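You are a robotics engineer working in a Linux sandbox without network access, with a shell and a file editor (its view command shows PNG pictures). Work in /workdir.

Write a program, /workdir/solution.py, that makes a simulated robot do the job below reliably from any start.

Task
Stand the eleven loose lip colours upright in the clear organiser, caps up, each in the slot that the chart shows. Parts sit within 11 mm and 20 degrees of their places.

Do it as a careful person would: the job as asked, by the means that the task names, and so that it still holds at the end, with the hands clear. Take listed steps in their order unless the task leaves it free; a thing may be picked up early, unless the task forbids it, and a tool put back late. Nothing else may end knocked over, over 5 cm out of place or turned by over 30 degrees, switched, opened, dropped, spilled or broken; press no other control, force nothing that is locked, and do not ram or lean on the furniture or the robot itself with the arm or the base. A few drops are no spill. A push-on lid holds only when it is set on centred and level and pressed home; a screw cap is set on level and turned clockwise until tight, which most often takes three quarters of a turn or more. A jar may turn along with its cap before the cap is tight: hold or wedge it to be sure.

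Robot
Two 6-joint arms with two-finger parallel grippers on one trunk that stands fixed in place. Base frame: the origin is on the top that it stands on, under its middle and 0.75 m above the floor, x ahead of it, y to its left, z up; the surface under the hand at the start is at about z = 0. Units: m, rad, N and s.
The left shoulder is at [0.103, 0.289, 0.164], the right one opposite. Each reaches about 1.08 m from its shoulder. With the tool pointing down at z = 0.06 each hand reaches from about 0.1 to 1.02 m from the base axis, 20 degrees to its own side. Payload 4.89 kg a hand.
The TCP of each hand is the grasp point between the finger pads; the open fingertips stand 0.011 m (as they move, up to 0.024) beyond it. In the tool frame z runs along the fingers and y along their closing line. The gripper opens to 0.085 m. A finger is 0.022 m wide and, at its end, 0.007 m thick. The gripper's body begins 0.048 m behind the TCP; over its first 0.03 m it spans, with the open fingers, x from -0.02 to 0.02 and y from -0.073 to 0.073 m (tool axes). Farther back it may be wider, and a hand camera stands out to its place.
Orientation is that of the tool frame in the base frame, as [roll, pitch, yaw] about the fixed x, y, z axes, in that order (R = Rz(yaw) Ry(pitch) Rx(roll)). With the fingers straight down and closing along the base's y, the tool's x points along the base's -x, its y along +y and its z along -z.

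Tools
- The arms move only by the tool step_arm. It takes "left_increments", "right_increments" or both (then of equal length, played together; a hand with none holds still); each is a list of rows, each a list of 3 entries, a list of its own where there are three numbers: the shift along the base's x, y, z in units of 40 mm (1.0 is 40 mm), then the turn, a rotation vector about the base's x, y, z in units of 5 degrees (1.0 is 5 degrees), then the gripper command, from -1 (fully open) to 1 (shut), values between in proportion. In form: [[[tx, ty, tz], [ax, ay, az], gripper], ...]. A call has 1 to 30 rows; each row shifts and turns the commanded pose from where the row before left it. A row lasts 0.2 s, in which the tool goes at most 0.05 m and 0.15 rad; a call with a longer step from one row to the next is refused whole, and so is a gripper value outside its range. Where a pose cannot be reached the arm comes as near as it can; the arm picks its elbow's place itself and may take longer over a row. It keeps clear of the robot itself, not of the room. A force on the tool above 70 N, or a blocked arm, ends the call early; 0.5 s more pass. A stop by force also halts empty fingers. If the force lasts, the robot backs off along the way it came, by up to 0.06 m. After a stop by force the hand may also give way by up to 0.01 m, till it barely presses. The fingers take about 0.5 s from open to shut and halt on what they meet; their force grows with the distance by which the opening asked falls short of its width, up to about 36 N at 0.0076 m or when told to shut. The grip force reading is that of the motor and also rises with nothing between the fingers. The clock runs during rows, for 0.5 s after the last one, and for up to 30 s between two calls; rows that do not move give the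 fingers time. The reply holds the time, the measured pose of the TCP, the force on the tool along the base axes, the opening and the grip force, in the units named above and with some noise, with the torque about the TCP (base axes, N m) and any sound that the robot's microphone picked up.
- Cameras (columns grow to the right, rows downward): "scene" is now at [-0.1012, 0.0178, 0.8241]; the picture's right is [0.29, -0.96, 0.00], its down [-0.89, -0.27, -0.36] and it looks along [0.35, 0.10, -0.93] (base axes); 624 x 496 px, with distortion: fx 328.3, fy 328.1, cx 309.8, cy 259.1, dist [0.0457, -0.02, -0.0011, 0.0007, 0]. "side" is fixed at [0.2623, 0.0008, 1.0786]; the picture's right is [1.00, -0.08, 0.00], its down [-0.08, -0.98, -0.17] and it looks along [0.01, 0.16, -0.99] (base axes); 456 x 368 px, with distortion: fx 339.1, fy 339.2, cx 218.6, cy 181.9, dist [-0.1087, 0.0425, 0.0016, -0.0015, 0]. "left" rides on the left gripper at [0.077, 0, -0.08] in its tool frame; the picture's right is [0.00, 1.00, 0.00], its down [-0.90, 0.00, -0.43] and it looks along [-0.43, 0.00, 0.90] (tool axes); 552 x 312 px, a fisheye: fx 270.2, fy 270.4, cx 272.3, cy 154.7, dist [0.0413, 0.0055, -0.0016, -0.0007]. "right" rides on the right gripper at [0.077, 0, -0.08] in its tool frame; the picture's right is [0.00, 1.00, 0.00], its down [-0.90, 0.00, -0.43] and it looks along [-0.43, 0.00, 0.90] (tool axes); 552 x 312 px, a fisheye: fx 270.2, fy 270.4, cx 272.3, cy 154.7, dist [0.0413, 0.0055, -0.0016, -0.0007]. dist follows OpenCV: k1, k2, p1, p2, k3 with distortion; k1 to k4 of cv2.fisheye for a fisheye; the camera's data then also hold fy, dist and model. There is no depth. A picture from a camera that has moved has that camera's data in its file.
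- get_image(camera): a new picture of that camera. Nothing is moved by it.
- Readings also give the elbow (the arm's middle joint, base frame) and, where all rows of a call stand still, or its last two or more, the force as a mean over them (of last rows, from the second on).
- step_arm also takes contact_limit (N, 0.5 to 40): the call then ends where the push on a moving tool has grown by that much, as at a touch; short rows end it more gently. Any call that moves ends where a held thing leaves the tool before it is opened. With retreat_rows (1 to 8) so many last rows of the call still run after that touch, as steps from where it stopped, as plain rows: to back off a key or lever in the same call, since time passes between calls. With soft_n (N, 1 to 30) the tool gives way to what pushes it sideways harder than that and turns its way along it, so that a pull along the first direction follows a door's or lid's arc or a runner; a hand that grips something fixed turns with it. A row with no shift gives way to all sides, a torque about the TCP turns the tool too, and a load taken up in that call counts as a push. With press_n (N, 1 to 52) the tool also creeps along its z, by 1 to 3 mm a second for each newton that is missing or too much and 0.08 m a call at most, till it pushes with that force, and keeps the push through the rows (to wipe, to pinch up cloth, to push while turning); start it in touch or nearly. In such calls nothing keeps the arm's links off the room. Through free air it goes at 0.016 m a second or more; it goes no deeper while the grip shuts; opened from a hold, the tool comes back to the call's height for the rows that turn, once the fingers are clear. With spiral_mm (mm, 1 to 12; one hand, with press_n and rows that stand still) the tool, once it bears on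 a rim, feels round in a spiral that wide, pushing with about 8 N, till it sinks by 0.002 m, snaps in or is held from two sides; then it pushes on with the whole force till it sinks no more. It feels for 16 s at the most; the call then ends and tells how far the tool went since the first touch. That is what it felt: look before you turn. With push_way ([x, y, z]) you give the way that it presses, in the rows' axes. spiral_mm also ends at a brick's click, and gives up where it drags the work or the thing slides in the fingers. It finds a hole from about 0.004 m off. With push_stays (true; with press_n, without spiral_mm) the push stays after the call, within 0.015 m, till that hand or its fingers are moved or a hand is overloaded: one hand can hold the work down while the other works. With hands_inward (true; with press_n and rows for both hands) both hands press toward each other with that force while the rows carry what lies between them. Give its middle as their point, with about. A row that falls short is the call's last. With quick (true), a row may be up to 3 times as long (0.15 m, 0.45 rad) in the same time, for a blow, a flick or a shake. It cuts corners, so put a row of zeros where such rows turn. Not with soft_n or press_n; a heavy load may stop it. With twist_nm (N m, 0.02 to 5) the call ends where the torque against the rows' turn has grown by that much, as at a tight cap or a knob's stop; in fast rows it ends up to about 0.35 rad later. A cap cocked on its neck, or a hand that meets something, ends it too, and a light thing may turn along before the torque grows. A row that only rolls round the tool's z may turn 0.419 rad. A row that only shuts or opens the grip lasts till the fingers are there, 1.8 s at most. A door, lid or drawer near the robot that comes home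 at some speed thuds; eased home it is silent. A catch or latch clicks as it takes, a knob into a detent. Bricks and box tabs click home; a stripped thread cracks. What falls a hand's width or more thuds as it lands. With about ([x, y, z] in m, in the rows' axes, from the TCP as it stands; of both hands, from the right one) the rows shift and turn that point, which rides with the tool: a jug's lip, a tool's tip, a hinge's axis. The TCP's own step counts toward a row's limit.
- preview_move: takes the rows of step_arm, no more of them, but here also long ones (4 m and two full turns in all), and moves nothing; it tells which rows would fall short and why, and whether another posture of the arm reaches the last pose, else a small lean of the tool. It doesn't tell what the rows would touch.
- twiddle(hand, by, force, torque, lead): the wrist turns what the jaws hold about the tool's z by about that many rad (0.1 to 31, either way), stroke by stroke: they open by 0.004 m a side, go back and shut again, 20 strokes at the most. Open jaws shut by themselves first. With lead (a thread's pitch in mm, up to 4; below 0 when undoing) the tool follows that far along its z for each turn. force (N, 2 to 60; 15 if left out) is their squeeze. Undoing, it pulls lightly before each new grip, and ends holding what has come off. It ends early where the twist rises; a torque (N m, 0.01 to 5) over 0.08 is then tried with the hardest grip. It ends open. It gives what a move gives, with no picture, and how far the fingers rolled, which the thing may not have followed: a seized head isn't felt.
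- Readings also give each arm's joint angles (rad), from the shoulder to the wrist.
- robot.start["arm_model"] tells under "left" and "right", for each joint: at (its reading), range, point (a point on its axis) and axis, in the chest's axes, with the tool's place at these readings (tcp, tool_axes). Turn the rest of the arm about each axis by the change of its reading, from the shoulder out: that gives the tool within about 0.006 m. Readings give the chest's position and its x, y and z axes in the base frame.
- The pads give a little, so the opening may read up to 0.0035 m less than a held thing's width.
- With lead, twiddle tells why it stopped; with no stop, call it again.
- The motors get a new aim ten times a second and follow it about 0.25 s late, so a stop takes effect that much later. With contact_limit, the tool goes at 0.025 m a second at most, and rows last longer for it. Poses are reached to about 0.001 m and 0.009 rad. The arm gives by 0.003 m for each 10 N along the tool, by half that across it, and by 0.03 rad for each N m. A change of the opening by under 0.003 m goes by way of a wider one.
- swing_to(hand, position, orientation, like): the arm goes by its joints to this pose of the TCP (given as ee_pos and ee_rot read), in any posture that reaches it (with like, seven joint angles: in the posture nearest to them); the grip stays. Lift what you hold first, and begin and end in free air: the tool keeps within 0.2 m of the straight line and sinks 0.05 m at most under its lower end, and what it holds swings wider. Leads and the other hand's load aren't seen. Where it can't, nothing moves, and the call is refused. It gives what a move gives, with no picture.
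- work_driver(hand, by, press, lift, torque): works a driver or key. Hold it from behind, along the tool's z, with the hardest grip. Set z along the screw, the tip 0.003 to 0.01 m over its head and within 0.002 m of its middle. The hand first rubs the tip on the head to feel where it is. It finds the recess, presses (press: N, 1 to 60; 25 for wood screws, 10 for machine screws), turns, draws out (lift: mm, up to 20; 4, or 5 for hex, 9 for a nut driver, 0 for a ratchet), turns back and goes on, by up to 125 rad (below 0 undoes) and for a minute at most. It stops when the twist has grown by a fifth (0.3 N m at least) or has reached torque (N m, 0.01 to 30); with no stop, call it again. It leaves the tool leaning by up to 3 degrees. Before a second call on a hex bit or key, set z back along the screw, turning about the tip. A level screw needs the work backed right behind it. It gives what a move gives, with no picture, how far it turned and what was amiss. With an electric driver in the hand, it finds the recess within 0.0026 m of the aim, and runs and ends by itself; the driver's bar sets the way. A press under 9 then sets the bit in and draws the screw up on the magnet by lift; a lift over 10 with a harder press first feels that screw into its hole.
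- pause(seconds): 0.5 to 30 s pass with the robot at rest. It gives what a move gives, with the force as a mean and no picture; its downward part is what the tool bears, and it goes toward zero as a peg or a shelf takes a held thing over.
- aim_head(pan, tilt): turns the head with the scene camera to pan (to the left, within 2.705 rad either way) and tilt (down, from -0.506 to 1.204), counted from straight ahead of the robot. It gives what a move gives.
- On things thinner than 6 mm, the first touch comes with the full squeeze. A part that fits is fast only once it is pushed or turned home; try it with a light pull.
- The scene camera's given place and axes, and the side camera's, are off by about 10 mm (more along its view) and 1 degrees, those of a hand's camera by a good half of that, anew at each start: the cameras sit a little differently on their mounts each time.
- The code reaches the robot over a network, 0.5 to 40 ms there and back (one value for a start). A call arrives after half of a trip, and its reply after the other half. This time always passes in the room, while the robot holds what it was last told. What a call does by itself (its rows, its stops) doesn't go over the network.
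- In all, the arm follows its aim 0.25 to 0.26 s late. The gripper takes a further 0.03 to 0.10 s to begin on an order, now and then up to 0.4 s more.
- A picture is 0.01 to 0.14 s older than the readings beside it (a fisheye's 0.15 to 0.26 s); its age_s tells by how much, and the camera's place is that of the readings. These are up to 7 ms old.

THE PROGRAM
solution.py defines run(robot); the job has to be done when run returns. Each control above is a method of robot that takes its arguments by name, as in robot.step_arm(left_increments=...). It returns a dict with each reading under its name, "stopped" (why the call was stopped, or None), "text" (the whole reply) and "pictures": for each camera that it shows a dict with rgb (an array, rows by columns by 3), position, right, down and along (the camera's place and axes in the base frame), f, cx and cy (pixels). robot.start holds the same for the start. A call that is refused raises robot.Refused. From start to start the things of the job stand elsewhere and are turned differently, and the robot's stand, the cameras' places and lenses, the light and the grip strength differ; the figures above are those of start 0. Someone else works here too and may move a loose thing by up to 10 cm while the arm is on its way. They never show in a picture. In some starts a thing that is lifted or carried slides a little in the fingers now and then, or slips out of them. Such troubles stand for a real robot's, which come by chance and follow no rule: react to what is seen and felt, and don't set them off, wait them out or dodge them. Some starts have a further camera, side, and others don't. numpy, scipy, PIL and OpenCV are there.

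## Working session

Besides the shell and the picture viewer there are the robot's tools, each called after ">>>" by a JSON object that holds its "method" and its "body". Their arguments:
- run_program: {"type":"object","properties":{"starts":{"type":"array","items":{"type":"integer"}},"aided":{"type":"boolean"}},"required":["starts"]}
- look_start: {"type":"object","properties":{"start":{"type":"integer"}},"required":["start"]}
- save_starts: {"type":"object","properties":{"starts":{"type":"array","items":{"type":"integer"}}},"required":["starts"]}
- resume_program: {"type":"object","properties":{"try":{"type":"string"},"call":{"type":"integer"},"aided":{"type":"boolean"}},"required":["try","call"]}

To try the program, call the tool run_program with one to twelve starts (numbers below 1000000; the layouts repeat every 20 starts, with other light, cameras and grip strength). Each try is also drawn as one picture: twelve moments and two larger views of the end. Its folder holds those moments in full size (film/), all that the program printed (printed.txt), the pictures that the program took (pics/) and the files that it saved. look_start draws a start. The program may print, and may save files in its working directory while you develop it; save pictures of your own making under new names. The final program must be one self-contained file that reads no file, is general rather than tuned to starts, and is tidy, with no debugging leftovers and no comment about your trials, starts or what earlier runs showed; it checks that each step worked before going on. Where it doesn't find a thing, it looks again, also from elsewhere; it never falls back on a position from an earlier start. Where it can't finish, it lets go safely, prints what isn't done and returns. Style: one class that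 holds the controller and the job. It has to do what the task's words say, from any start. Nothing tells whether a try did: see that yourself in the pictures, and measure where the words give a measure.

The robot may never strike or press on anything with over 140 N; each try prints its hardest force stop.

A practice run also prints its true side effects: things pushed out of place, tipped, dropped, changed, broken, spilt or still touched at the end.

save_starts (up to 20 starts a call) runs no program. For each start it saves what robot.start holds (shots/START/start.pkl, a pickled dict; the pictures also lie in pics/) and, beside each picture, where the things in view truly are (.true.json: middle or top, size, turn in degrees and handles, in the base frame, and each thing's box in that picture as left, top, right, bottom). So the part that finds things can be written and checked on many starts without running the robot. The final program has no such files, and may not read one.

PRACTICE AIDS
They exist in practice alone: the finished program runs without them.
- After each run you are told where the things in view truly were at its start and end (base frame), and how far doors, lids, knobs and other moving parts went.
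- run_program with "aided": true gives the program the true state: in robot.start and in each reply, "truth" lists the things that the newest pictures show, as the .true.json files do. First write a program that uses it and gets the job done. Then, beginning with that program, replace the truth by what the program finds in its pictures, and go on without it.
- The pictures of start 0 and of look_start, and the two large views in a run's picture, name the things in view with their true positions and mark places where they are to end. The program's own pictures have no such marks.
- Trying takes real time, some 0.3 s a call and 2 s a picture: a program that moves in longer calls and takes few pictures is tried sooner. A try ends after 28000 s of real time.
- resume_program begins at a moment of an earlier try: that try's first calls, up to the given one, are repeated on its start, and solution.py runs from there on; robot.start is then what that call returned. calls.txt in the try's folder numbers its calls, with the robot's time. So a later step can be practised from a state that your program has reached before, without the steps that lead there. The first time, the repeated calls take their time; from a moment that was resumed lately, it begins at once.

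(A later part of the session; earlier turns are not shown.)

View /workdir/runs/048_start223/film.png

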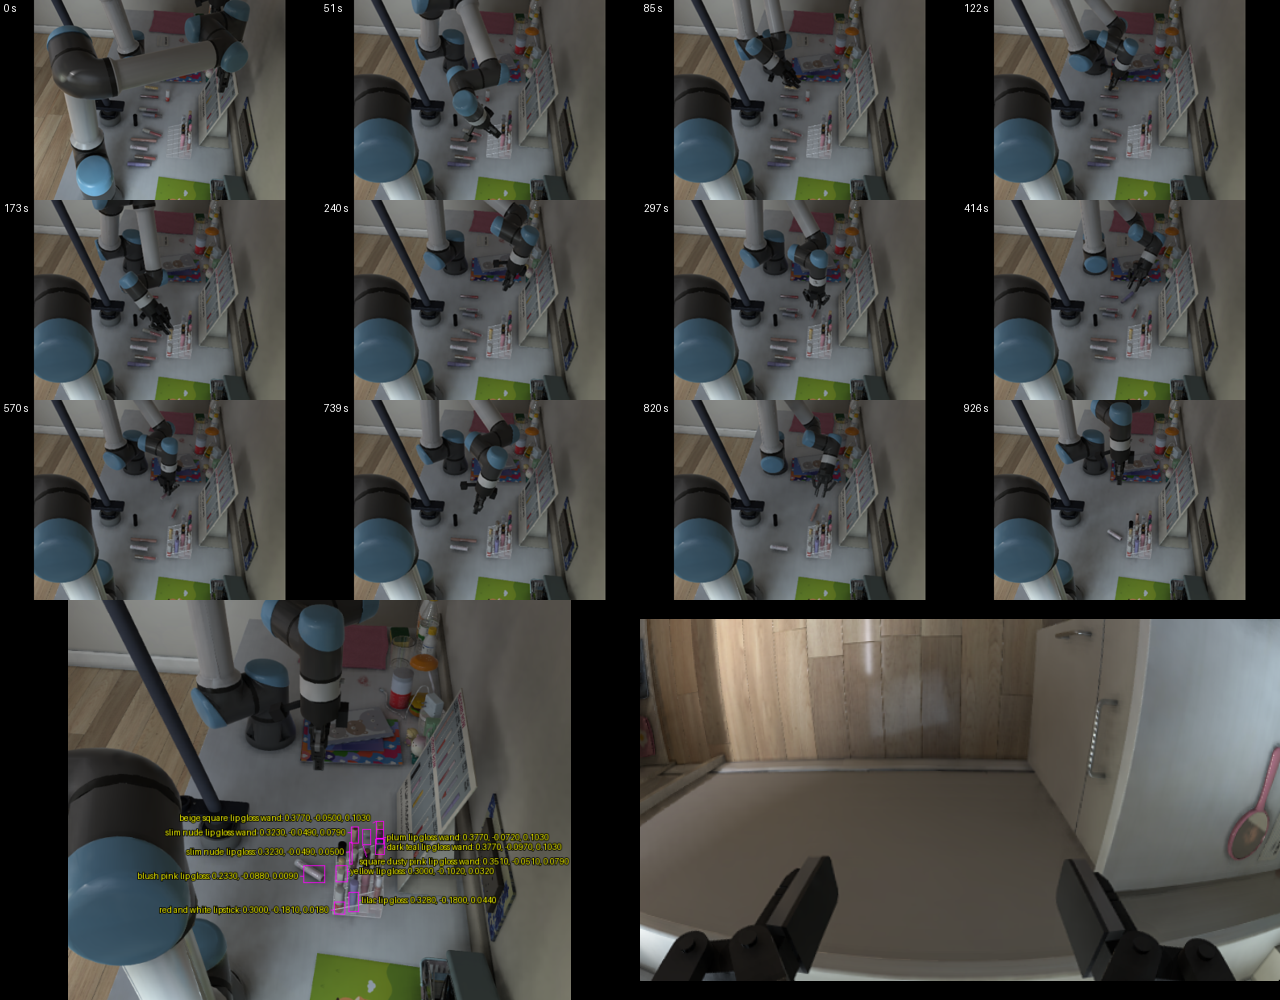

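```bash
cd /workdir && sed -n 20,172p solution.py && sed -n 710,932p solution.py
```

```text
from scipy.optimize import least_squares, linear_sum_assignment
from scipy.spatial import cKDTree
from scipy.spatial.distance import cdist
from scipy.spatial.transform import Rotation
from scipy.special import expit

# Diameter, length, height of the seam under the cap and height at which the cap is held, then the coloured
# bands from the foot up: from, to, width (all in mm) and tone.
TUBES = {
    "red and white lipstick": (20, 73, 28, 62, [(0, 28, 20, -.35, .53, -.04), (28, 73, 20, .08, .01, 0)]),
    "black lipstick": (19, 69, 26, 59, [(0, 69, 19, -1.4, 0, .02)]),
    "yellow gloss": (22, 83, 49, 68, [(6, 48, 15.5, -.06, .13, -.28), (48, 78, 15.5, -.03, .12, -.27)]),
    "pale pink gloss": (18, 80, 50, 69, [(3.5, 48.5, 14, 0, .1, .01), (48.5, 73.5, 12, -.05, .08, .03)]),
    "lilac gloss": (18, 95, 63.5, 88, [(1.5, 18.5, 15, -.3, .085, .04), (18.5, 96.5, 17.5, -.35, .075, .18)]),
    "grey gloss": (17, 97, 34, 90, [(11, 25.5, 6, -.52, .26, -.04), (25.5, 33, 16.5, -.52, .52, -.08),
                                    (33, 96.5, 17, -.18, .02, .04)]),
    "rose gloss": (13, 95, 61.5, 88, [(1, 39, 13, -.5, .53, -.01), (39, 62, 13, -.29, .26, 0),
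                                      (62, 96, 13, -.11, .12, -.04)]),
    "mauve gloss": (15, 100, 64, 93, [(7.5, 64, 11.5, -.18, .19, .055), (64, 101, 15, .04, .03, -.05)]),
    "coral gloss": (14, 97, 59.5, 90, [(7, 59, 11.5, -.3, .38, -.045), (59, 97, 14, -.15, .07, -.09)]),
    "nude gloss": (13, 118, 75.5, 110, [(0, 75.5, 13, -.13, .21, -.075), (75.5, 118, 13, -.14, .2, -.09)]),
    "cherry gloss": (15, 100, 64, 92, [(7.5, 64, 11.5, -.37, .41, .005), (64, 101, 15, .02, .03, -.05)]),
}
SQUARE_CAPS, DOMED_CAPS = ("grey gloss", "mauve gloss", "coral gloss", "cherry gloss"), ("yellow gloss",)

# The organiser: four rows of six slots under a rim that rises toward the back. The two back rows are full,
# of tubes that reach so high and so far from the middle of their slots.
PITCH = np.array([.02588, .02616])
FRONT_RIM, RIM_RISE = .0177, .461
SLOT_WIDTH, SLOT_FLOORS = .024, (.003, .008)
BACK_ROWS = {2: (.121, .0095), 3: (.151, .011)}

# The chart: its lean, the width of a cell, the spans of the front and the second row up its face,
# and the tones of each drawing in two stretches above the foot of its cell.
CHART_LEAN, CHART_CELL = 71, .0517
CHART_ROWS = ((.09, .205), (.221, .339))
CHART_HEIGHTS = np.r_[np.linspace(.016, .028, 5), np.linspace(.038, .047, 5)]
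DRAWINGS = {
    "red and white lipstick": (-.15, .5, -.06, .15, .08, -.02),
    "black lipstick": (-1.16, .05, 0, -1.17, .05, 0),
    "yellow gloss": (-.27, .26, -.8, -.2, .23, -.75),
    "pale pink gloss": (.08, .22, .07, .05, .22, .07),
    "lilac gloss": (-.08, .1, .14, -.1, .1, .19),
    "grey gloss": (-.4, .48, -.06, -.02, .15, .06),
    "rose gloss": (-.4, .6, 0, -.24, .35, .01),
    "mauve gloss": (-.3, .41, .13, -.3, .4, .13),
    "coral gloss": (-.39, .72, -.09, -.38, .71, -.09),
    "nude gloss": (.03, .24, -.06, .03, .24, -.06),
    "cherry gloss": (-.66, .95, .09, -.67, .96, .09),
}

# The hand, in the tool frame.
FULL_OPENING = .085
PAD_HALF, PAD_TIP = .011, .0243
PAD_CORNER = np.array([-PAD_HALF, 0, PAD_TIP])
CAMERA = np.array([.077, 0, -.08])
SIGHT = np.array([-.32, 0, .947])
FINGER_BOXES = np.array([[(-.011, 0, -.014), (.011, .0072, PAD_TIP)], [(-.0075, 0, -.014), (.0075, .0135, .0185)],
                         [(-.014, -.002, -.034), (.014, .034, -.013)]])
BODY_BOXES = np.array([[(-.02, -.073, -.085), (.02, .073, -.034)], [(-.056, -.04, -.14), (.065, .04, -.068)],
                       [(.06, -.018, -.1), (.096, .018, -.062)], [(-.045, -.045, -.3), (.045, .045, -.14)]])
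WRIST_BACK, WRIST_LINK, WRIST_SIDE, WRIST_RADIUS = .242, .1, .134, .058
# The arm's root, with the margin that it keeps round itself: aside from its axis, height and radius.
SHOULDER_BALLS = np.array([(0, .05, .1), (0, .12, .085), (.04, .163, .085), (.1, .163, .085), (.158, .163, .085),
                           (.138, .23, .075), (.138, .3, .075)])
POST = np.array([-.08, 0])

# Free play of the open fingers round a tube, and the lengths of rows for free, close and feeling moves.
GRIP_PLAY, RELEASE_PLAY = .012, .004
BRISK, CAREFUL, FEELING = .035, .01, .0015
TOUCH_FORCE = 3
# Places where a tube may be laid for the grip on its cap or out of the way (ahead and left of the organiser),
# the ways that it may point there, and places on which the search for a missing tube looks.
STAGES = list(product((.05, .07, .025, -.02), (.19, .24, .15, .29)))
SIDINGS = [(-.09, left) for left in np.arange(.24, -.23, -.025)]
STAGE_TURNS = (75, 90, 55, 165, -15)
SEARCH_SPOTS = [(-.09, .28), (-.09, .06), (-.09, -.16), (.03, .22), (-.22, .14), (-.22, -.1), (.03, -.2), (-.02, 0)]
# How high the hand keeps over the desk while a tube may stand unseen on it, and otherwise.
HIGH_HEADROOM, LOW_HEADROOM = .085, .02
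SEAT_YAWS = np.arange(-80, 81, 5.)
# The yaws, tilts and distances from which the organiser is looked over, and how much more than on the
# open desk tones may stray there.
REVIEW_ANGLES = [(0, -5, .26), (-50, 28, .21), (-25, 15, .21), (0, 42, .21), (25, 15, .21), (50, 28, .21)]
CLUTTER_SLACK = 1.6
UPRIGHT, PLAIN_SLANT = np.cos(np.radians(17)), .045
MOST_FAILURES = 6

UP, LEVEL = np.array([0, 0, 1.]), np.eye(3)[:2]
TONES = np.array([[1 / 3, 1 / 3, 1 / 3], [1, -1, 0], [0, -1, 1]], np.float32)


def heading(degrees):
    angle = np.radians(degrees)
    return np.stack([np.cos(angle), np.sin(angle), 0 * angle], -1)


def bearing(vector):
    return np.degrees(np.arctan2(vector[..., 1], vector[..., 0]))


def unit(vector):
    return vector / (np.linalg.norm(vector, axis=-1, keepdims=True) + 1e-12)


def tool_axes(yaw, tilt):
    turn = Rotation.from_euler("ZY", np.stack([yaw, np.negative(tilt)], -1), degrees=True)
    return turn.as_matrix() * [-1, 1, -1]


def shifted(pose, shift):
    return np.r_[pose[:3] + shift, pose[3:]]


def sample(image, pixels):
    return cv2.remap(image, pixels.astype(np.float32), None, cv2.INTER_LINEAR)


def likeness(tone, wanted, slack):
    """How well a tone agrees with the wanted one, from 0 to 1."""
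    colour = np.abs(wanted[1:])
    spread = np.r_[.25 + .15 * abs(wanted[0]), .025 + .16 * colour + .04 * colour.max() - .02 * wanted[0]]
    return np.exp(-.5 * (((tone - wanted) / (slack * spread)) ** 2).sum(-1))


def contrast(difference):
    """How distinct a difference of tones is, from 0 to 1."""
    size = np.linalg.norm(difference / [.2, .06, .06], axis=-1)
    return size / (size + .7)


class LipColourJob:
    """The controller and the job. A step that fails raises RuntimeError, and the job takes it up anew."""

    def __init__(self, robot):
        self.robot = robot
        self.readings = dict(robot.start)
        self.base = np.array(robot.start["arm_model"]["left"]["point"][0]) * [1, 1, 0]
        self.opening = {"left": FULL_OPENING, "right": FULL_OPENING}
        self.mount = np.zeros(6)
        self.desk_tint = None
        self.organiser = None
        self.chart = None
        self.headroom = HIGH_HEADROOM
        self.held = None
        self.tubes = []
        for name, (diameter, length, seam, hold, bands) in TUBES.items():
            bands = np.array(bands) / [1e3, 1e3, 1e3, 1, 1, 1]
            self.tubes.append(SimpleNamespace(
                name=name, radius=diameter / 2e3, length=length / 1e3, seam=seam / 1e3, hold_height=hold / 1e3,
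                bands=bands, key_band=np.hypot(bands[:, 4], bands[:, 5]).argmax(),
                foot=None, axis=None, last_seen=None, ruled_out=[],
                slot=None, seat_rooms=None, placed=False, stuck=False, failures=0))


    # ------------------------------------------------------------------ finding tubes

    def probe(self, view, tube, feet, axes):
        """For places of a tube: a function that reads the picture at points along, across and on top of it,
        how far the tube points at the camera, and the camera's distance."""
        sight = self.eye(view)[0] - feet - axes * tube.length / 2
        facing = (unit(sight) * axes).sum(1)
        toward = unit(unit(sight) - axes * facing[:, None])
        frames = np.stack([axes, np.cross(axes, toward), toward], 1)

        def read(along, across, height):
            local = np.stack(np.broadcast_arrays(along, across, height), -1)
            points = feet[:, None] + local.reshape(len(local), -1, 3) @ frames
            pixels, shape = self.project(view, points), (len(feet),) + local.shape[1:-1]
            valid = sample(view.valid, pixels) * ~self.is_behind_walls(points)
            return sample(view.tone, pixels).reshape(shape + (3,)), valid.reshape(shape)

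        return read, facing, np.linalg.norm(sight, axis=1)

    def match(self, view, tube, feet, axes, gap):
        """How well a tube at each of these places explains a picture, and how much that picture counts.
        Its bands must have their tones and edges, and the steps between them must be there."""
        read, facing, distance = self.probe(view, tube, feet, axes)
        logs = total = seen = 0
        for low, high, width, *wanted in tube.bands:
            count, inner = int(np.clip((high - low) / (4 * gap), 2, 9)), min(gap, .3 * width)
            across = np.array([-1, -1, 0, 1, 1]) * width / 2 + np.array([-1, 1, 0, -1, 1]) * inner
            tone, valid = read(low + (high - low) * (np.arange(count)[None, :, None] + .5) / count, across,
                               np.sqrt(np.maximum(width ** 2 / 4 - across ** 2, 0)))
            valid = valid[..., 1:4].min(2)
            edges = np.sqrt(contrast(tone[:, :, [0, 4]] - tone[:, :, [1, 3]]).prod(2))
            like = likeness(tone[:, :, 1:4].mean(2), np.array(wanted), view.slack)
            score = (like * (.25 + .75 * edges) * valid).sum(1)
            weight = np.minimum(3 * valid.mean(1), 1) * np.sqrt(high - low)
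            logs, total = logs + weight * np.log(score / (valid.sum(1) + 1e-6) + .02), total + weight
            seen = seen + valid.mean(1) * (high - low) / (tube.bands[:, 1] - tube.bands[:, 0]).sum()
        sideways = np.sqrt(np.maximum(1 - facing ** 2, 0))
        joints = np.r_[tube.bands[:, 0], tube.bands[-1, 1]][:, None, None]
        radii = np.r_[tube.bands[:, 2], tube.bands[-1, 2]][:, None, None] / 2
        outline = np.ones((len(feet),) + radii.shape)
        outline[facing < 0, 0] = outline[facing > 0, -1] = -1
        tone, valid = read(joints + (gap / np.maximum(sideways, .3))[:, None, None, None] * [[-1], [1]],
                           radii * [-.45, 0, .45], radii * [.85, .95, .85] * outline)
        steps = np.diff(np.pad(tube.bands[:, 3:], ((1, 1), (0, 0))), axis=0) * [.3, 1, 1]
        found = np.diff(tone.mean(3), axis=2)[:, :, 0] * [.3, 1, 1]
        there = np.maximum((found * steps).sum(2) / ((steps ** 2).sum(1) + 1e-6), 0)
        weights = np.maximum(contrast(steps / [.3, 1, 1]) ** 2, np.r_[.15, np.zeros(len(steps) - 2), .15])
        ends = np.where(valid.min((2, 3)) > .99, 1.5 * there / (there + .5), .5) @ weights / weights.sum()
        return (np.exp(logs / (total + 1e-9)) * (.5 + .5 * np.minimum(ends, 1)),
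                np.clip((seen - .45) / .45, 0, 1) * np.clip((sideways - .15) / .35, 0, 1) * (.2 / distance) ** 2)

    def rate(self, views, tube, feet, axes, gap=.001):
        """How well a tube at each of these places explains the pictures, and how much they show of it."""
        scores, weights = np.array([self.match(view, tube, feet, axes, gap) for view in views]).transpose(1, 0, 2)
        return (scores * weights).sum(0) / np.maximum(weights.sum(0), .3), weights.sum(0)

    def refine(self, views, tube, foot, axis, shifts, swings=(), steps=(.002, .001, .0005, .00025)):
        """Climb to the best match by shifting the tube, and swinging its ends, along the directions given."""
        moves = np.array(list(product((0, -1, 1), repeat=len(shifts) + len(swings))), float)
        moves = np.vstack([moves, np.outer([2, -2, 4, -4], np.eye(moves.shape[1])[0])])
        shift, swing = moves[:, :len(shifts)] @ shifts, moves[:, len(shifts):] @ np.reshape(swings, (-1, 3))
        half = tube.length / 2
        for step in steps:
            for _ in range(8):
                axes = unit(half * axis + step * swing)
                feet = foot + half * (axis - axes) + step * shift
                scores, shown = self.rate(views, tube, feet, axes, max(.001, 1.2 * step))
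                foot, axis = feet[scores.argmax()], axes[scores.argmax()]
                if scores.argmax() == 0:
                    break
        return SimpleNamespace(score=scores.max(), shown=shown[scores.argmax()], foot=foot, axis=axis,
                               middle=foot + half * axis)

    def refine_on_desk(self, views, tube, foot, axis, **options):
        if axis[2] > .5:
            return self.refine(views, tube, foot * [1, 1, 0], UP, LEVEL, **options)
        side = np.cross(UP, axis)
        return self.refine(views, tube, np.r_[foot[:2], tube.radius], axis, [axis, side], [side], **options)

    def seam_strength(self, view, tube, sighting):
        """How plainly a line crosses the tube where the seam under its cap should be."""
        read = self.probe(view, tube, sighting.foot[None], sighting.axis[None])[0]
        across = tube.radius * np.linspace(-.6, .6, 7)
        along = tube.seam + np.arange(-.004, .0041, .0005)[None, :, None]
        grey = read(along, across, np.sqrt(tube.radius ** 2 - across ** 2))[0][0, :, :, 0].mean(1)
        return np.abs(grey[3:-3] - (grey[:-6] + grey[6:]) / 2).max()

    def on_open_desk(self, points):
        """Whether points are on the part of the desk where loose tubes can be."""
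        ahead, left = (points[:, :2] - self.organiser[:2]).T
        from_base = np.hypot(points[:, 0] - self.base[0], np.abs(points[:, 1]) - self.base[1])
        return ((ahead > -.38) & (ahead < .14) & (np.abs(left - .02) < .4) & (from_base > .11)
                & ((ahead < 0) | (np.abs(left) > 3 * PITCH[1])))

    @staticmethod
    def is_on_desk(tube):
        return min(tube.foot[2], abs(tube.axis[2])) < 1e-6

    def sightings(self, views, tube):
        """The places, lying or standing, where the pictures may show a tube; the best comes first."""
        rough = [] if tube.foot is None else [(tube.foot, tube.axis)]
        low, high, _, *key = tube.bands[tube.key_band]
        for view in views:
            like = np.max([likeness(view.tone, key * np.array([1, rich, rich]), 1) for rich in (1, 1.4)], 0)
            like = cv2.GaussianBlur((like * view.valid).astype(np.float32), (0, 0), 2.5)
            turns, along = np.array(list(product(range(0, 360, 6), np.arange(low + .002, high, .005)))).T
            peaks = np.argwhere((like == cv2.dilate(like, np.ones((15, 15)))) & (like > .15))
            if not len(peaks):
                continue
            origin, rays = self.eye(view)[0], self.rays(view, peaks[np.argsort(-like[tuple(peaks.T)]), ::-1])
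            rays = rays[rays[:, 2] < -.3]
            drops = -rays / rays[:, 2:]
            for drop in drops[self.on_open_desk(origin + drops * (origin[2] - .02))][:12]:
                lying = origin + drop * (origin[2] - tube.radius) - along[:, None] * heading(turns)
                standing = (origin + drop * (origin[2] - np.arange(low, high + .004, .003)[:, None])) * [1, 1, 0]
                for feet, axes in ((lying, heading(turns)), (standing, np.tile(UP, (len(standing), 1)))):
                    best = self.rate([view], tube, feet, axes, .0025)[0].argmax()
                    rough.append((feet[best], axes[best]))
        found = []
        if rough:
            feet, axes = np.array(rough).transpose(1, 0, 2)
            scores = self.rate(views, tube, feet, axes, .0025)[0] * self.on_open_desk(feet + axes * tube.length / 2)
            while len(found) < 8 and scores.max() > .06:
                foot, axis = feet[scores.argmax()], axes[scores.argmax()]
                found.append(self.refine_on_desk(views, tube, foot, axis, steps=(.002, .001)))
                for foot, axis in ((foot, axis), (found[-1].foot, found[-1].axis)):
                    scores[(np.linalg.norm(feet - foot, axis=1) < .015) & (axes @ axis > .96)] = 0
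        return sorted(found, key=lambda sighting: -sighting.score)

    def unobstructed(self, view):
        """The picture without the fingers and the organiser."""
        view = copy(view)
        self.mask_fingers(view)
        balls = [self.organiser_balls()] + [self.balls_of(tube) for tube in self.tubes if tube.placed]
        self.hide(view, np.vstack(balls)[:, :3])
        return view

    @staticmethod
    def overlap(tube, place, other, other_place):
        """Whether two tubes would mostly fill the same space."""
        lines = [where.foot + np.linspace(which.radius, which.length - which.radius, 20)[:, None] * where.axis
                 for which, where in ((tube, place), (other, other_place))]
        apart = cdist(*lines)
        return min(np.median(apart.min(0)), np.median(apart.min(1))) < .6 * (tube.radius + other.radius)

    def follow(self, views, tube):
        """Take note where a tube on the desk has plainly shifted a little; tells whether it is still about."""
        score, shown = self.rate(views, tube, tube.foot[None], tube.axis[None])
        if shown[0] < .4 or not self.is_on_desk(tube):
            return True
        seen = self.refine_on_desk(views, tube, tube.foot, tube.axis, steps=(.002, .001))
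        if seen.score > max(.35, 1.5 * score[0]):
            tube.foot, tube.axis = seen.foot, seen.axis
        return seen.score > .25

    def identify(self, views, least, doubted=None):
        """Find the missing tubes in these pictures, one in doubt, and those that have moved a short way."""
        views = [self.unobstructed(view) for view in views]
        loose = [tube for tube in self.tubes if not tube.placed]
        sought = [tube for tube in loose if tube.foot is None or tube is doubted or not self.follow(views, tube)]
        known = [tube for tube in loose if not any(tube is other for other in sought)]
        places, best = [], {}
        for row, tube in enumerate(sought):
            was = None if tube.foot is None or tube is doubted else tube.foot + tube.length / 2 * tube.axis
            for seen in self.sightings(views, tube):
                far_off = was is not None and np.linalg.norm(seen.middle - was) > .12
                ruled_out = any(np.linalg.norm(seen.middle - middle) < .015 for middle in tube.ruled_out)
                taken = any(self.overlap(tube, seen, other, other) for other in known)
                if taken or far_off or seen.score < least + .2 * ruled_out:
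                    continue
                column = next((k for k, place in enumerate(places) if self.overlap(tube, seen, *place)), len(places))
                if column == len(places):
                    places.append((tube, seen))
                best.setdefault((row, column), seen)
        scores = np.zeros((len(sought), len(places)))
        for cell, seen in best.items():
            scores[cell] = seen.score
        if doubted:
            doubted.foot = None
        for cell in zip(*linear_sum_assignment(-scores)):
            if cell in best:
                sought[cell[0]].foot, sought[cell[0]].axis = best[cell].foot, best[cell].axis

    def missing(self):
        return [tube for tube in self.tubes if tube.foot is None and tube.failures < MOST_FAILURES]

    def confirm_faint(self, views):
        """Take faint sightings of missing tubes only where they hold from close by."""
        faint = self.missing()
        if faint:
            self.identify(views, .15)
        for tube in faint:
            if tube.foot is not None:
                self.identify(self.close_views(tube) or views, .3, doubted=tube)

    def search(self, views=()):
        """Look over the desk and the organiser, likeliest places first, until no tube is missing."""
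        views, lost = list(views), [tube.last_seen * [1, 1, 0] for tube in self.missing() if tube.last_seen is not None]
        spots = sorted((np.r_[self.organiser[:2] + spot, 0] for spot in SEARCH_SPOTS),
                       key=lambda spot: np.linalg.norm(spot - self.tool()[0]))
        if self.is_near_organiser([self.tool()[0]], .08) and self.tool()[0][2] < .17:
            self.slide(((.17 - self.tool()[0][2]) * UP, CAREFUL))
        self.headroom, review_due = HIGH_HEADROOM, bool(lost)
        try:
            for spot in lost + spots:
                if self.missing() and review_due and self.is_near_organiser([spot], .04):
                    review_due = not self.attempt(self.review)
                view = self.missing() and (self.look_at(spot, 0, -15, .27) or self.look_at(spot, 0, -35, .3))
                if view:
                    views.append(view)
                    self.identify(views, .3)
            self.confirm_faint(views)
            if self.missing():
                self.attempt(self.review, None, .28)
            if self.missing():
                self.identify(views, .22)
            for tube in self.missing():
                tube.ruled_out = []
        finally:
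            self.headroom = LOW_HEADROOM

    # ------------------------------------------------------------------ looking over the organiser
```

```bash
cd /workdir && sed -n 1086,1357p solution.py && sed -n 1398,1430p solution.py && sed -n 1500,1630p solution.py
```

```text
        tube.placed = bool(cap_up and (row, column) == tube.slot and over_floor < .008 and axis[2] > UPRIGHT)
        tube.foot, tube.axis = (self.slot_floor(tube.slot), UP) if tube.placed else (foot, axis)
        tube.last_seen = None if tube.placed else seen.middle

    def review(self, doubted=None, least=.36):
        """Look the organiser over from all sides: whether it has shifted, whether its tubes still stand, and
        where in it or round it the missing ones, the stranded ones and one in doubt are."""
        views = [self.look_at(self.on_rim(1.2, 3), *angle, CLUTTER_SLACK) for angle in REVIEW_ANGLES]
        views = [view for view in views if view]
        if len(views) < 3:
            raise RuntimeError("the organiser cannot be looked over")
        self.follow_organiser(views)
        seated = [tube.name for tube in self.tubes
                  if tube.foot is not None and np.linalg.norm(tube.foot - self.slot_floor(tube.slot)) < .013]
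        for tube in self.tubes:
            if tube.placed and self.is_slot_empty(views, tube):
                tube.foot, tube.placed, tube.last_seen = None, False, tube.foot
        for tube in self.tubes:
            if tube.foot is None or tube is doubted or not (tube.placed or self.is_on_desk(tube)):
                needed = least if tube.foot is None else min(.22 + .05 * tube.failures, least)
                found = [seen for seen in self.sightings_round_organiser(views, tube) if seen.score > needed]
                if found:
                    self.settle(views, tube, max(found, key=lambda seen: seen.score * (1 + .15 * seen.axis[2])))
                else:
                    tube.foot = None
        self.check_leans(views, [tube for tube in self.tubes if tube.placed or tube.name in seated])

    def close_views(self, tube):
        """One picture from above for a lying tube; two from different sides for a standing one."""
        middle, views, sides = tube.foot + tube.axis * tube.length / 2, [], []
        if tube.axis[2] > .5:
            angles = [(yaw, tilt) for tilt in (45, 15) for yaw in (-40, 40, 0, 80, -80, 115, -125)]
        else:
            angles = [tuple(grip.pose[3:]) for grip in self.cap_grips(tube)[:1] + self.body_grips(tube)[:6]]
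            angles += [(0, -20), (-60, -40), (0, -45), (-120, 0)]
        for yaw, tilt in dict.fromkeys(angles):
            view = self.look_at(middle, yaw, tilt, .19) if all(abs(yaw - side) > 35 for side in sides) else None
            if view:
                views, sides = views + [view], sides + [yaw]
                if len(views) > (tube.axis[2] > .5):
                    break
        return views

    def inspect(self, tube):
        """Measure a tube from close by, following it if it has moved. Tells whether it is sure which end is
        the cap, as it is not for one that has fallen in or by the organiser."""
        beside = self.is_near_organiser(self.balls_of(tube)[:, :3], .08 if tube.axis[2] > .5 else .02)
        if beside and tube.last_seen is not None:
            self.review(tube)
            if tube.foot is None:
                raise RuntimeError(f"the {tube.name} is not where it was")
            return False
        for _ in range(3):
            middle, standing = tube.foot + tube.axis * tube.length / 2, tube.axis[2] > .5
            views = self.close_views(tube)
            if not views:
                raise RuntimeError(f"the {tube.name} cannot be seen from close by")
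            self.identify(views, .3, doubted=tube)
            if tube.foot is None:
                tube.ruled_out.append(middle)
                tube.last_seen = middle
                raise RuntimeError(f"the {tube.name} is not where it was")
            seen = self.refine_on_desk(views, tube, tube.foot, tube.axis)
            if seen.axis[2] < .5:
                turned = self.refine_on_desk(views, tube, seen.foot + tube.length * seen.axis, -seen.axis)
                if turned.score > .7 * seen.score:
                    seen = max(seen, turned, key=lambda place: self.seam_strength(views[0], tube, place))
            tube.foot, tube.axis = seen.foot, seen.axis
            if np.linalg.norm(seen.middle - middle) < .025 and (seen.axis[2] > .5) == standing:
                return True
        raise RuntimeError(f"the {tube.name} does not keep still")

    # ------------------------------------------------------------------ gripping

    @staticmethod
    def cap_hold(tube):
        """A tube in the tool frame, at 45 degrees, with the pads' corners on its cap and just past its axis."""
        axis, forward = unit(np.array([-1., 0, -1])), unit(np.array([-1., 0, 1]))
        foot = PAD_CORNER - max(.005, tube.radius - .0035) * forward - tube.hold_height * axis
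        return SimpleNamespace(tube=tube, foot=foot, axis=axis)

    def body_hold(self, tube, share, tilt, way):
        """A lying tube in the tool frame, held at a share of its length with the fingertips just off the desk,
        or just past its axis where it lies on something else."""
        ahead, _, up = tool_axes(0, tilt)
        depth = tube.radius - .0014 if self.is_on_desk(tube) else .0045
        foot = [PAD_HALF * np.sign(tilt), 0, PAD_TIP] + depth * up - share * tube.length * way * ahead
        return SimpleNamespace(tube=tube, foot=foot, axis=way * ahead)

    @staticmethod
    def pose_for(hold, foot, axis, yaw):
        """The pose at this yaw in which a held tube lies along the axis given."""
        tilt = np.degrees(np.arctan2(-hold.axis[0], -hold.axis[2]) - np.arctan2(axis @ heading(yaw), axis[2]))
        tilt, length = (tilt + 180) % 360 - 180, hold.tube.length
        return np.r_[foot + length * axis - tool_axes(yaw, tilt) @ (hold.foot + length * hold.axis), yaw, tilt]

    def lying_pose(self, hold, foot, axis):
        yaw = bearing(-np.sign(hold.axis[0]) * axis)
        return max((self.pose_for(hold, foot, axis, yaw + turn) for turn in (0, -360)),
                   key=lambda pose: self.reach(pose[None])[0])

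    def best_grips(self, tube, poses, costs):
        """The grips for which the hand has room, the roomiest and cheapest first. The fingers open so far
        that they halve the gap to the next thing."""
        balls = self.obstacles(but=tube)
        retreats = -.035 * tool_axes(poses[:, 3], poses[:, 4])[:, :, 2]
        if abs(tube.axis[2]) < .5:
            retreats[:] = .026 * UP
        room = np.min([self.room(poses + share * np.pad(retreats, ((0, 0), (0, 2))), 2 * tube.radius, balls)
                       for share in (0, .5, 1)], 0)
        order = np.argsort(costs + 3 * np.exp((.005 - room.clip(0)) / .0025))
        return [SimpleNamespace(pose=poses[k], retreat=retreats[k],
                                opening=2 * tube.radius + np.clip(room[k], GRIP_PLAY / 2, GRIP_PLAY))
                for k in order if room[k] > (.0035 if self.is_on_desk(tube) else .0015)]

    @staticmethod
    def points_left(axis):
        """Whether a lying tube points so that the arm can stand it up by its cap."""
        return 30 < bearing(axis) < 125

    def cap_grips(self, tube):
        hold = self.cap_hold(tube)
        if tube.axis[2] > .5:
            yaws = np.arange(-195, 120, 15) + bearing(tube.axis) % 15
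            yaws = yaws[np.abs(heading(yaws + 90) @ tube.axis) < .08]
            poses = np.array([self.pose_for(hold, tube.foot, tube.axis, yaw) for yaw in yaws])
            return self.best_grips(tube, poses, np.abs(yaws + 20) / 100 + np.exp(-self.reach(poses).clip(0) / .02))
        if not self.points_left(tube.axis):
            return []
        return self.best_grips(tube, self.lying_pose(hold, tube.foot, tube.axis)[None], 0)

    def body_grips(self, tube):
        styles = list(product((.5, .35, .65, .2, .8, .08, .92, -.02, 1.02), (0, -20, 20, -40, 40, -54), (-1, 1)))
        poses = np.array([self.lying_pose(self.body_hold(tube, *style), tube.foot, tube.axis) for style in styles])
        costs = [3 * abs(share - .5) + (tilt / 45) ** 2 for share, tilt, _ in styles]
        return self.best_grips(tube, poses,
                               costs + np.abs(poses[:, 3] + 40) / 200 + np.exp(-self.reach(poses).clip(0) / .01))

    def any_grips(self, tube):
        """The grips that will do to take a tube from where it is and lay it down."""
        caps = self.cap_grips(tube)[:4] if tube.axis[2] > .5 else []
        return caps if tube.placed else caps + self.body_grips(tube)

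    def take(self, tube, grips):
        """Take a tube with the first of these grips that the arm can get to; tells whether there was one."""
        for grip in grips[:8]:
            if self.travel(shifted(grip.pose, grip.retreat), then=[grip.pose]):
                break
        else:
            return False
        self.set_opening(grip.opening)
        target = grip.pose[:3]
        if not self.feel(target + .25 * grip.retreat, .005):
            self.feel(target, .003)
        if np.linalg.norm(target - self.tool()[0]) < .003:
            self.set_opening(0)
            if self.has(tube):
                place, axes = self.tool()
                self.held = SimpleNamespace(tube=tube, foot=(tube.foot - place) @ axes * [1, 0, 1],
                                            axis=unit(tube.axis @ axes * [1, 0, 1]))
                tube.placed, tube.last_seen = False, None
                if not self.is_on_desk(tube):
                    self.slide((.04 * UP, .004))
                return True
            self.set_opening(grip.opening)
        self.slide((grip.retreat, CAREFUL))
        raise RuntimeError(f"the fingers did not get hold of the {tube.name}")

    def held_place(self):
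        """The foot and the axis of the held tube in the base frame."""
        place, axes = self.tool()
        return place + axes @ self.held.foot, axes @ self.held.axis

    def let_go(self, play, retreat):
        tube, self.held = self.held.tube, None
        self.set_opening(2 * tube.radius + play)
        self.slide((.5 * retreat, .005), (.5 * retreat, CAREFUL))

    def lay_down(self, spots=STAGES):
        """Lay the held tube on a free part of the desk other than where it lay; if possible so that its cap
        can be taken, even if it comes to rest a little askew."""
        tube, balls = self.held.tube, self.obstacles()
        middles, turns = zip(*[(np.r_[self.organiser[:2] + spot, tube.radius], turn)
                               for spot, turn in product(spots, STAGE_TURNS)])
        axes, opening = heading(turns), 2 * tube.radius + GRIP_PLAY

        def poses(hold, askew=0):
            return [self.lying_pose(hold, middle - tube.length / 2 * axis, axis)
                    for middle, axis in zip(middles, heading(np.add(turns, askew)))]

        lying = poses(self.held)
        here = self.room(lying, opening, balls, self.held)
        then = np.min([self.room(poses(self.cap_hold(tube), askew), opening, balls) for askew in (-7, 0, 7)], 0)
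        then = np.where([self.points_left(axis) for axis in axes], then, -2)
        again = np.linalg.norm(middles - tube.foot - tube.length / 2 * tube.axis, axis=1) < .012
        order = np.argsort(.02 * again - np.minimum(here, .02) - np.minimum(then, .01), kind="stable")
        for k in [k for k in order if here[k] > .004][:8]:
            if self.travel(shifted(lying[k], .03 * UP), then=[lying[k]]):
                break
        else:
            raise RuntimeError(f"there is no place to lay the {tube.name} down")
        if not self.feel(lying[k][:3] + .004 * UP, .004):
            self.slide((-.007 * UP, FEELING), contact_limit=TOUCH_FORCE)
        tube.foot, tube.axis = middles[k] - tube.length / 2 * axes[k], axes[k]
        self.let_go(GRIP_PLAY, .03 * UP)

    def gap(self, tube, balls, shift=0):
        """How far a tube, shifted, is from the nearest of some balls."""
        own = self.balls_of(tube)
        return (cdist(own[:, :3] + shift, balls[:, :3]) - own[:, 3:] - balls[:, 3]).min()

    def roll_clear(self, tube):
        """Roll a lying tube by its body under the shut fingertips, away from what is next to it and the chart."""
        balls, side = self.obstacles(but=tube), np.cross(UP, tube.axis)
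        from_chart = self.chart[0] - (tube.foot + tube.length / 2 * tube.axis)[0]
        way = max((side, -side), key=lambda way: min(self.gap(tube, balls, .016 * way), .03)
                  + min(from_chart - .016 * way[0], .075))
        self.set_opening(0)
        for stroke, tilt, share in product((.016, .011, .007, .004), (0, 12, 22), (.55, .75, .35, .15)):
            for yaw, lean in ((bearing(-way), tilt), (bearing(way), -tilt)):
                yaw = (yaw + 220) % 360 - 220
                down = tool_axes(yaw, lean)[:, 2]
                along = unit(way - down * (way @ down))
                touch = tube.foot + share * (tube.seam - .007) * tube.axis - tube.radius * down
                start = np.r_[touch + (PAD_HALF - .002 - stroke) * along - PAD_TIP * down, yaw, lean]
                path = [shifted(start, shift) for shift in (-.02 * down, 0, stroke * (way + along))]
                if self.room(path, 0, balls).min() > .0015 and self.travel(path[0], then=path[1:]):
                    if self.feel(start[:3] + .006 * down, FEELING):
                        self.slide((stroke * (way + along), .002), press_n=TOUCH_FORCE + 1)
                        tube.foot = tube.foot + stroke * way
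                    self.slide((-.025 * down, .005))
                    return
        raise RuntimeError(f"the fingers have no room at the {tube.name}")

    def grips_without(self, tube, others):
        """How many grips a tube would have with some others out of the way."""
        tubes, self.tubes = self.tubes, [kept for kept in self.tubes if not any(kept is other for other in others)]
        grips, self.tubes = self.any_grips(tube), tubes
        return len(grips)

    def make_room(self, tube):
        """Lay aside the neighbour that is most in the way, or else roll the tube away from its neighbours.
        Neighbours are taken out of their slots only where that frees a stranded tube."""
        stranded = not self.is_on_desk(tube)
        near = [other for other in self.tubes if other is not tube and other.foot is not None
                and self.gap(tube, self.balls_of(other)) < (.02 if stranded else .012) and self.any_grips(other)]
        if not (stranded and tube.failures < 3 and self.grips_without(tube, near)):
            near = [other for other in near if not other.placed]
        if near:
            other = max(near, key=lambda other: (min(self.grips_without(tube, [other]), 4), not other.placed,
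                                                 -self.gap(tube, self.balls_of(other))))
            if not other.placed:
                self.inspect(other)
            if self.take(other, self.any_grips(other)):
                return self.lay_down()
        if abs(tube.axis[2]) > 1e-6:
            raise RuntimeError(f"the fingers have no room at the {tube.name}")
        self.roll_clear(tube)

    def clear_stage(self, tube):
        """Lay aside another loose tube that is where this one has to lie for the grip on its cap;
        tells whether it did."""
        stage = np.array([[*(self.organiser[:2] + STAGES[0]), 0, .06]])
        for other in self.tubes:
            if other is not tube and other.foot is not None and self.gap(other, stage) < 0:
                self.inspect(other)
                if self.take(other, self.any_grips(other)):
                    self.lay_down(SIDINGS)
                    return True
        return False

    # ------------------------------------------------------------------ filling the slots
                return True
        raise RuntimeError(f"the slot of the {tube.name} is closed in")

    def next_tube(self):
        """The first in the order that leaves the fingers most room between the slots, and in which few tubes
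        have to be carried past or over others. One that keeps giving trouble waits, unless it lies ready or
        its slot would get closed in."""
        placed = frozenset(k for k, tube in enumerate(self.tubes) if tube.placed)
        waiting = {k for k, tube in enumerate(self.tubes) if not tube.placed and tube.failures < MOST_FAILURES}
        risks, in_the_way = [self.seat_risks(tube) for tube in self.tubes], np.zeros((len(self.tubes),) * 2)
        for (k, tube), (i, other) in product(enumerate(self.tubes), repeat=2):
            if tube.foot is not None and other.foot is not None and i != k:
                standing = other.axis[2] > .5
                in_the_way[k, i] = (.1 + .2 * standing) * (other.foot[1] > tube.foot[1] - .15 * standing)

        def cost(k, done):
            row, column = self.tubes[k].slot
            behind = any(self.tubes[i].slot == (row - 1, column) for i in done)
            passed = in_the_way[k, list(waiting - done)].sum()
            return risks[k][[*done, -1]].sum(0).min() + .3 * behind + passed + least(done | {k})

        @lru_cache(maxsize=None)
        def least(done):
            return min((cost(k, done) for k in waiting - done), default=0)

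        def rank(k):
            tube = self.tubes[k]
            urgent = tube.foot is None or not self.is_on_desk(tube)
            ready = tube.stuck and not urgent and bool(self.cap_grips(tube))
            return cost(k, placed) + tube.stuck * (tube.failures - 1) - 2 * ready - urgent * (tube.failures < 3) * 25

        first = min(waiting, key=rank, default=None)
        return None if first is None else self.tubes[first]
            self.review()

    def check_hold(self, view):
        """A tube that has slid or swung in the fingers has to be taken anew, unless it has given trouble before."""
        tube, (foot, axis) = self.held.tube, self.held_place()
        slides = np.arange(-14, 15)[:, None] * .001
        scores = self.rate([view], tube, foot - slides * axis, 0 * slides + axis)[0]
        slid = scores.max() > 1.12 * scores[np.abs(slides[:, 0]) < .0035].max()
        if slid:
            self.held.foot = self.held.foot - slides[scores.argmax()] * self.held.axis
        if tube.failures < 2 and (slid or self.hangs_askew(view)):
            raise RuntimeError(f"the {tube.name} has {'slid' if slid else 'swung'} in the fingers")

    def hangs_askew(self, view):
        """Whether both its tones and its edges show the held tube's foot swung out to the side of one finger."""
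        tube, (foot, axis) = self.held.tube, self.held_place()
        swings = np.arange(-16, 17) * .0005
        feet = foot + swings[:, None] * self.tool()[1][:, 1]
        axes = unit(foot + tube.hold_height * axis - feet)
        by_tones = swings[self.rate([view], tube, feet, axes)[0].argmax()]
        by_edges = swings[self.slant([view], tube, foot + tube.length / 2 * (axis - axes), axes).argmax()]
        return by_tones * by_edges > 0 and min(abs(by_tones), abs(by_edges)) > .0032

    # ------------------------------------------------------------------ the job

    def clear_the_view(self):
        """Draw both hands back from the desk and swing the right arm round behind the robot."""
        for hand in ("right", "left"):
            path = [np.array([.36, self.pose(hand)[1], .4, 0, 0])]
            if hand == "right":
                path += list(np.array([[.36, -.42, .36, 0, 0], [.27, -.68, .33, -30, 0], [.06, -.75, .3, -60, 0],
                                       [-.15, -.71, .3, -90, 0], [-.38, -.7, .3, -90, 0]]))
            self.move(path, hand=hand)

    def take_stock(self, back):
        """Find the organiser, read the chart and find the loose tubes, from nearer or farther back."""
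        views, self.organiser, self.headroom = [], None, HIGH_HEADROOM
        for y in (.17, -.03, -.23):
            self.move([np.array([.28 + back, y, .23 + 2 * back, 0, -12])])
            views.append(self.look())
        self.spot_organiser(views)
        views.append(self.measure_organiser())
        self.read_chart()
        for spot, tilt, distance in ((SEARCH_SPOTS[3], -5, .3), (SEARCH_SPOTS[1], -15, .27)):
            views += filter(None, [self.look_at(np.r_[self.organiser[:2] + spot, 0], 0, tilt, distance)])
        self.identify(views, .25)
        self.confirm_faint(views)
        self.measure_seats()
        self.search(views)

    def is_slot_blocked(self, tube):
        shaft = self.tube_balls(self.slot_floor(tube.slot), UP, tube.radius - .001, .15)
        return any(self.gap(other, shaft) < 0 for other in self.tubes
                   if other is not tube and other.foot is not None and not other.placed)

    def put_away(self, tube):
        """Take a tube by its cap and stand it in its slot, after whatever it needs to lie ready for that.
        It goes no further where a tube has been taken out of the organiser, as that changes the order."""
        if tube.foot is None:
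            self.search()
        for tries in range(8):
            if tube.foot is None:
                raise RuntimeError(f"the {tube.name} was not found")
            self.opening["left"] = 2 * tube.radius + GRIP_PLAY
            ready = not tube.placed and self.inspect(tube)
            if tube.placed or ready and self.open_seat(tube):
                return
            if ready and self.is_slot_blocked(tube):
                raise RuntimeError(f"the slot of the {tube.name} is blocked")
            if ready and self.take(tube, self.cap_grips(tube)):
                return self.insert()
            if ready and tries % 3 == 2 and self.clear_stage(tube):
                continue
            if not self.take(tube, self.body_grips(tube) if ready else self.any_grips(tube)):
                self.make_room(tube)
                continue
            self.lay_down()
            if not ready:
                return
        raise RuntimeError(f"the {tube.name} cannot be got ready")

    def attempt(self, step, *arguments):
        """Try a step, and tell whether it worked."""
        try:
            step(*arguments)
        except (RuntimeError, ValueError, self.robot.Refused) as trouble:
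            print("Trouble:", trouble)
            return False
        return True

    def set_down_anywhere(self):
        """Lower the held tube until it meets the desk left of the organiser, and let go."""
        self.slide((max(.2 - self.tool()[0][2], 0) * UP, CAREFUL))
        self.slide((np.r_[self.organiser[:2] + STAGES[-1], self.tool()[0][2]] - self.tool()[0], BRISK))
        self.feel(self.tool()[0] * [1, 1, 0], .005)
        tube = self.held.tube
        tube.foot, tube.last_seen = None, self.held_place()[0]
        self.let_go(GRIP_PLAY, .04 * UP)

    def free_the_hand(self):
        for step in (self.lay_down, self.lay_down, self.set_down_anywhere):
            if self.held:
                self.attempt(step)

    def withdraw(self):
        if self.organiser is None or not self.travel(np.r_[self.organiser[:2] + [-.05, .1], .3, 0, 0]):
            self.slide((max(.25 - self.tool()[0][2], 0) * UP, CAREFUL))

    def run(self):
        self.attempt(self.clear_the_view)
        if any(self.attempt(self.take_stock, back) for back in (0, .03, .06)):
            for _ in range(3):
                while tube := self.next_tube():
                    tube.stuck = not self.attempt(self.put_away, tube)
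                    tube.failures += tube.stuck
                    self.free_the_hand()
                if self.attempt(self.review) and not self.next_tube():
                    break
        self.attempt(self.withdraw)
        left_over = ", ".join(tube.name for tube in self.tubes if not tube.placed)
        print(f"Not standing in their slots: {left_over}." if left_over else "All eleven stand in their slots.")


def run(robot):
    LipColourJob(robot).run()
```

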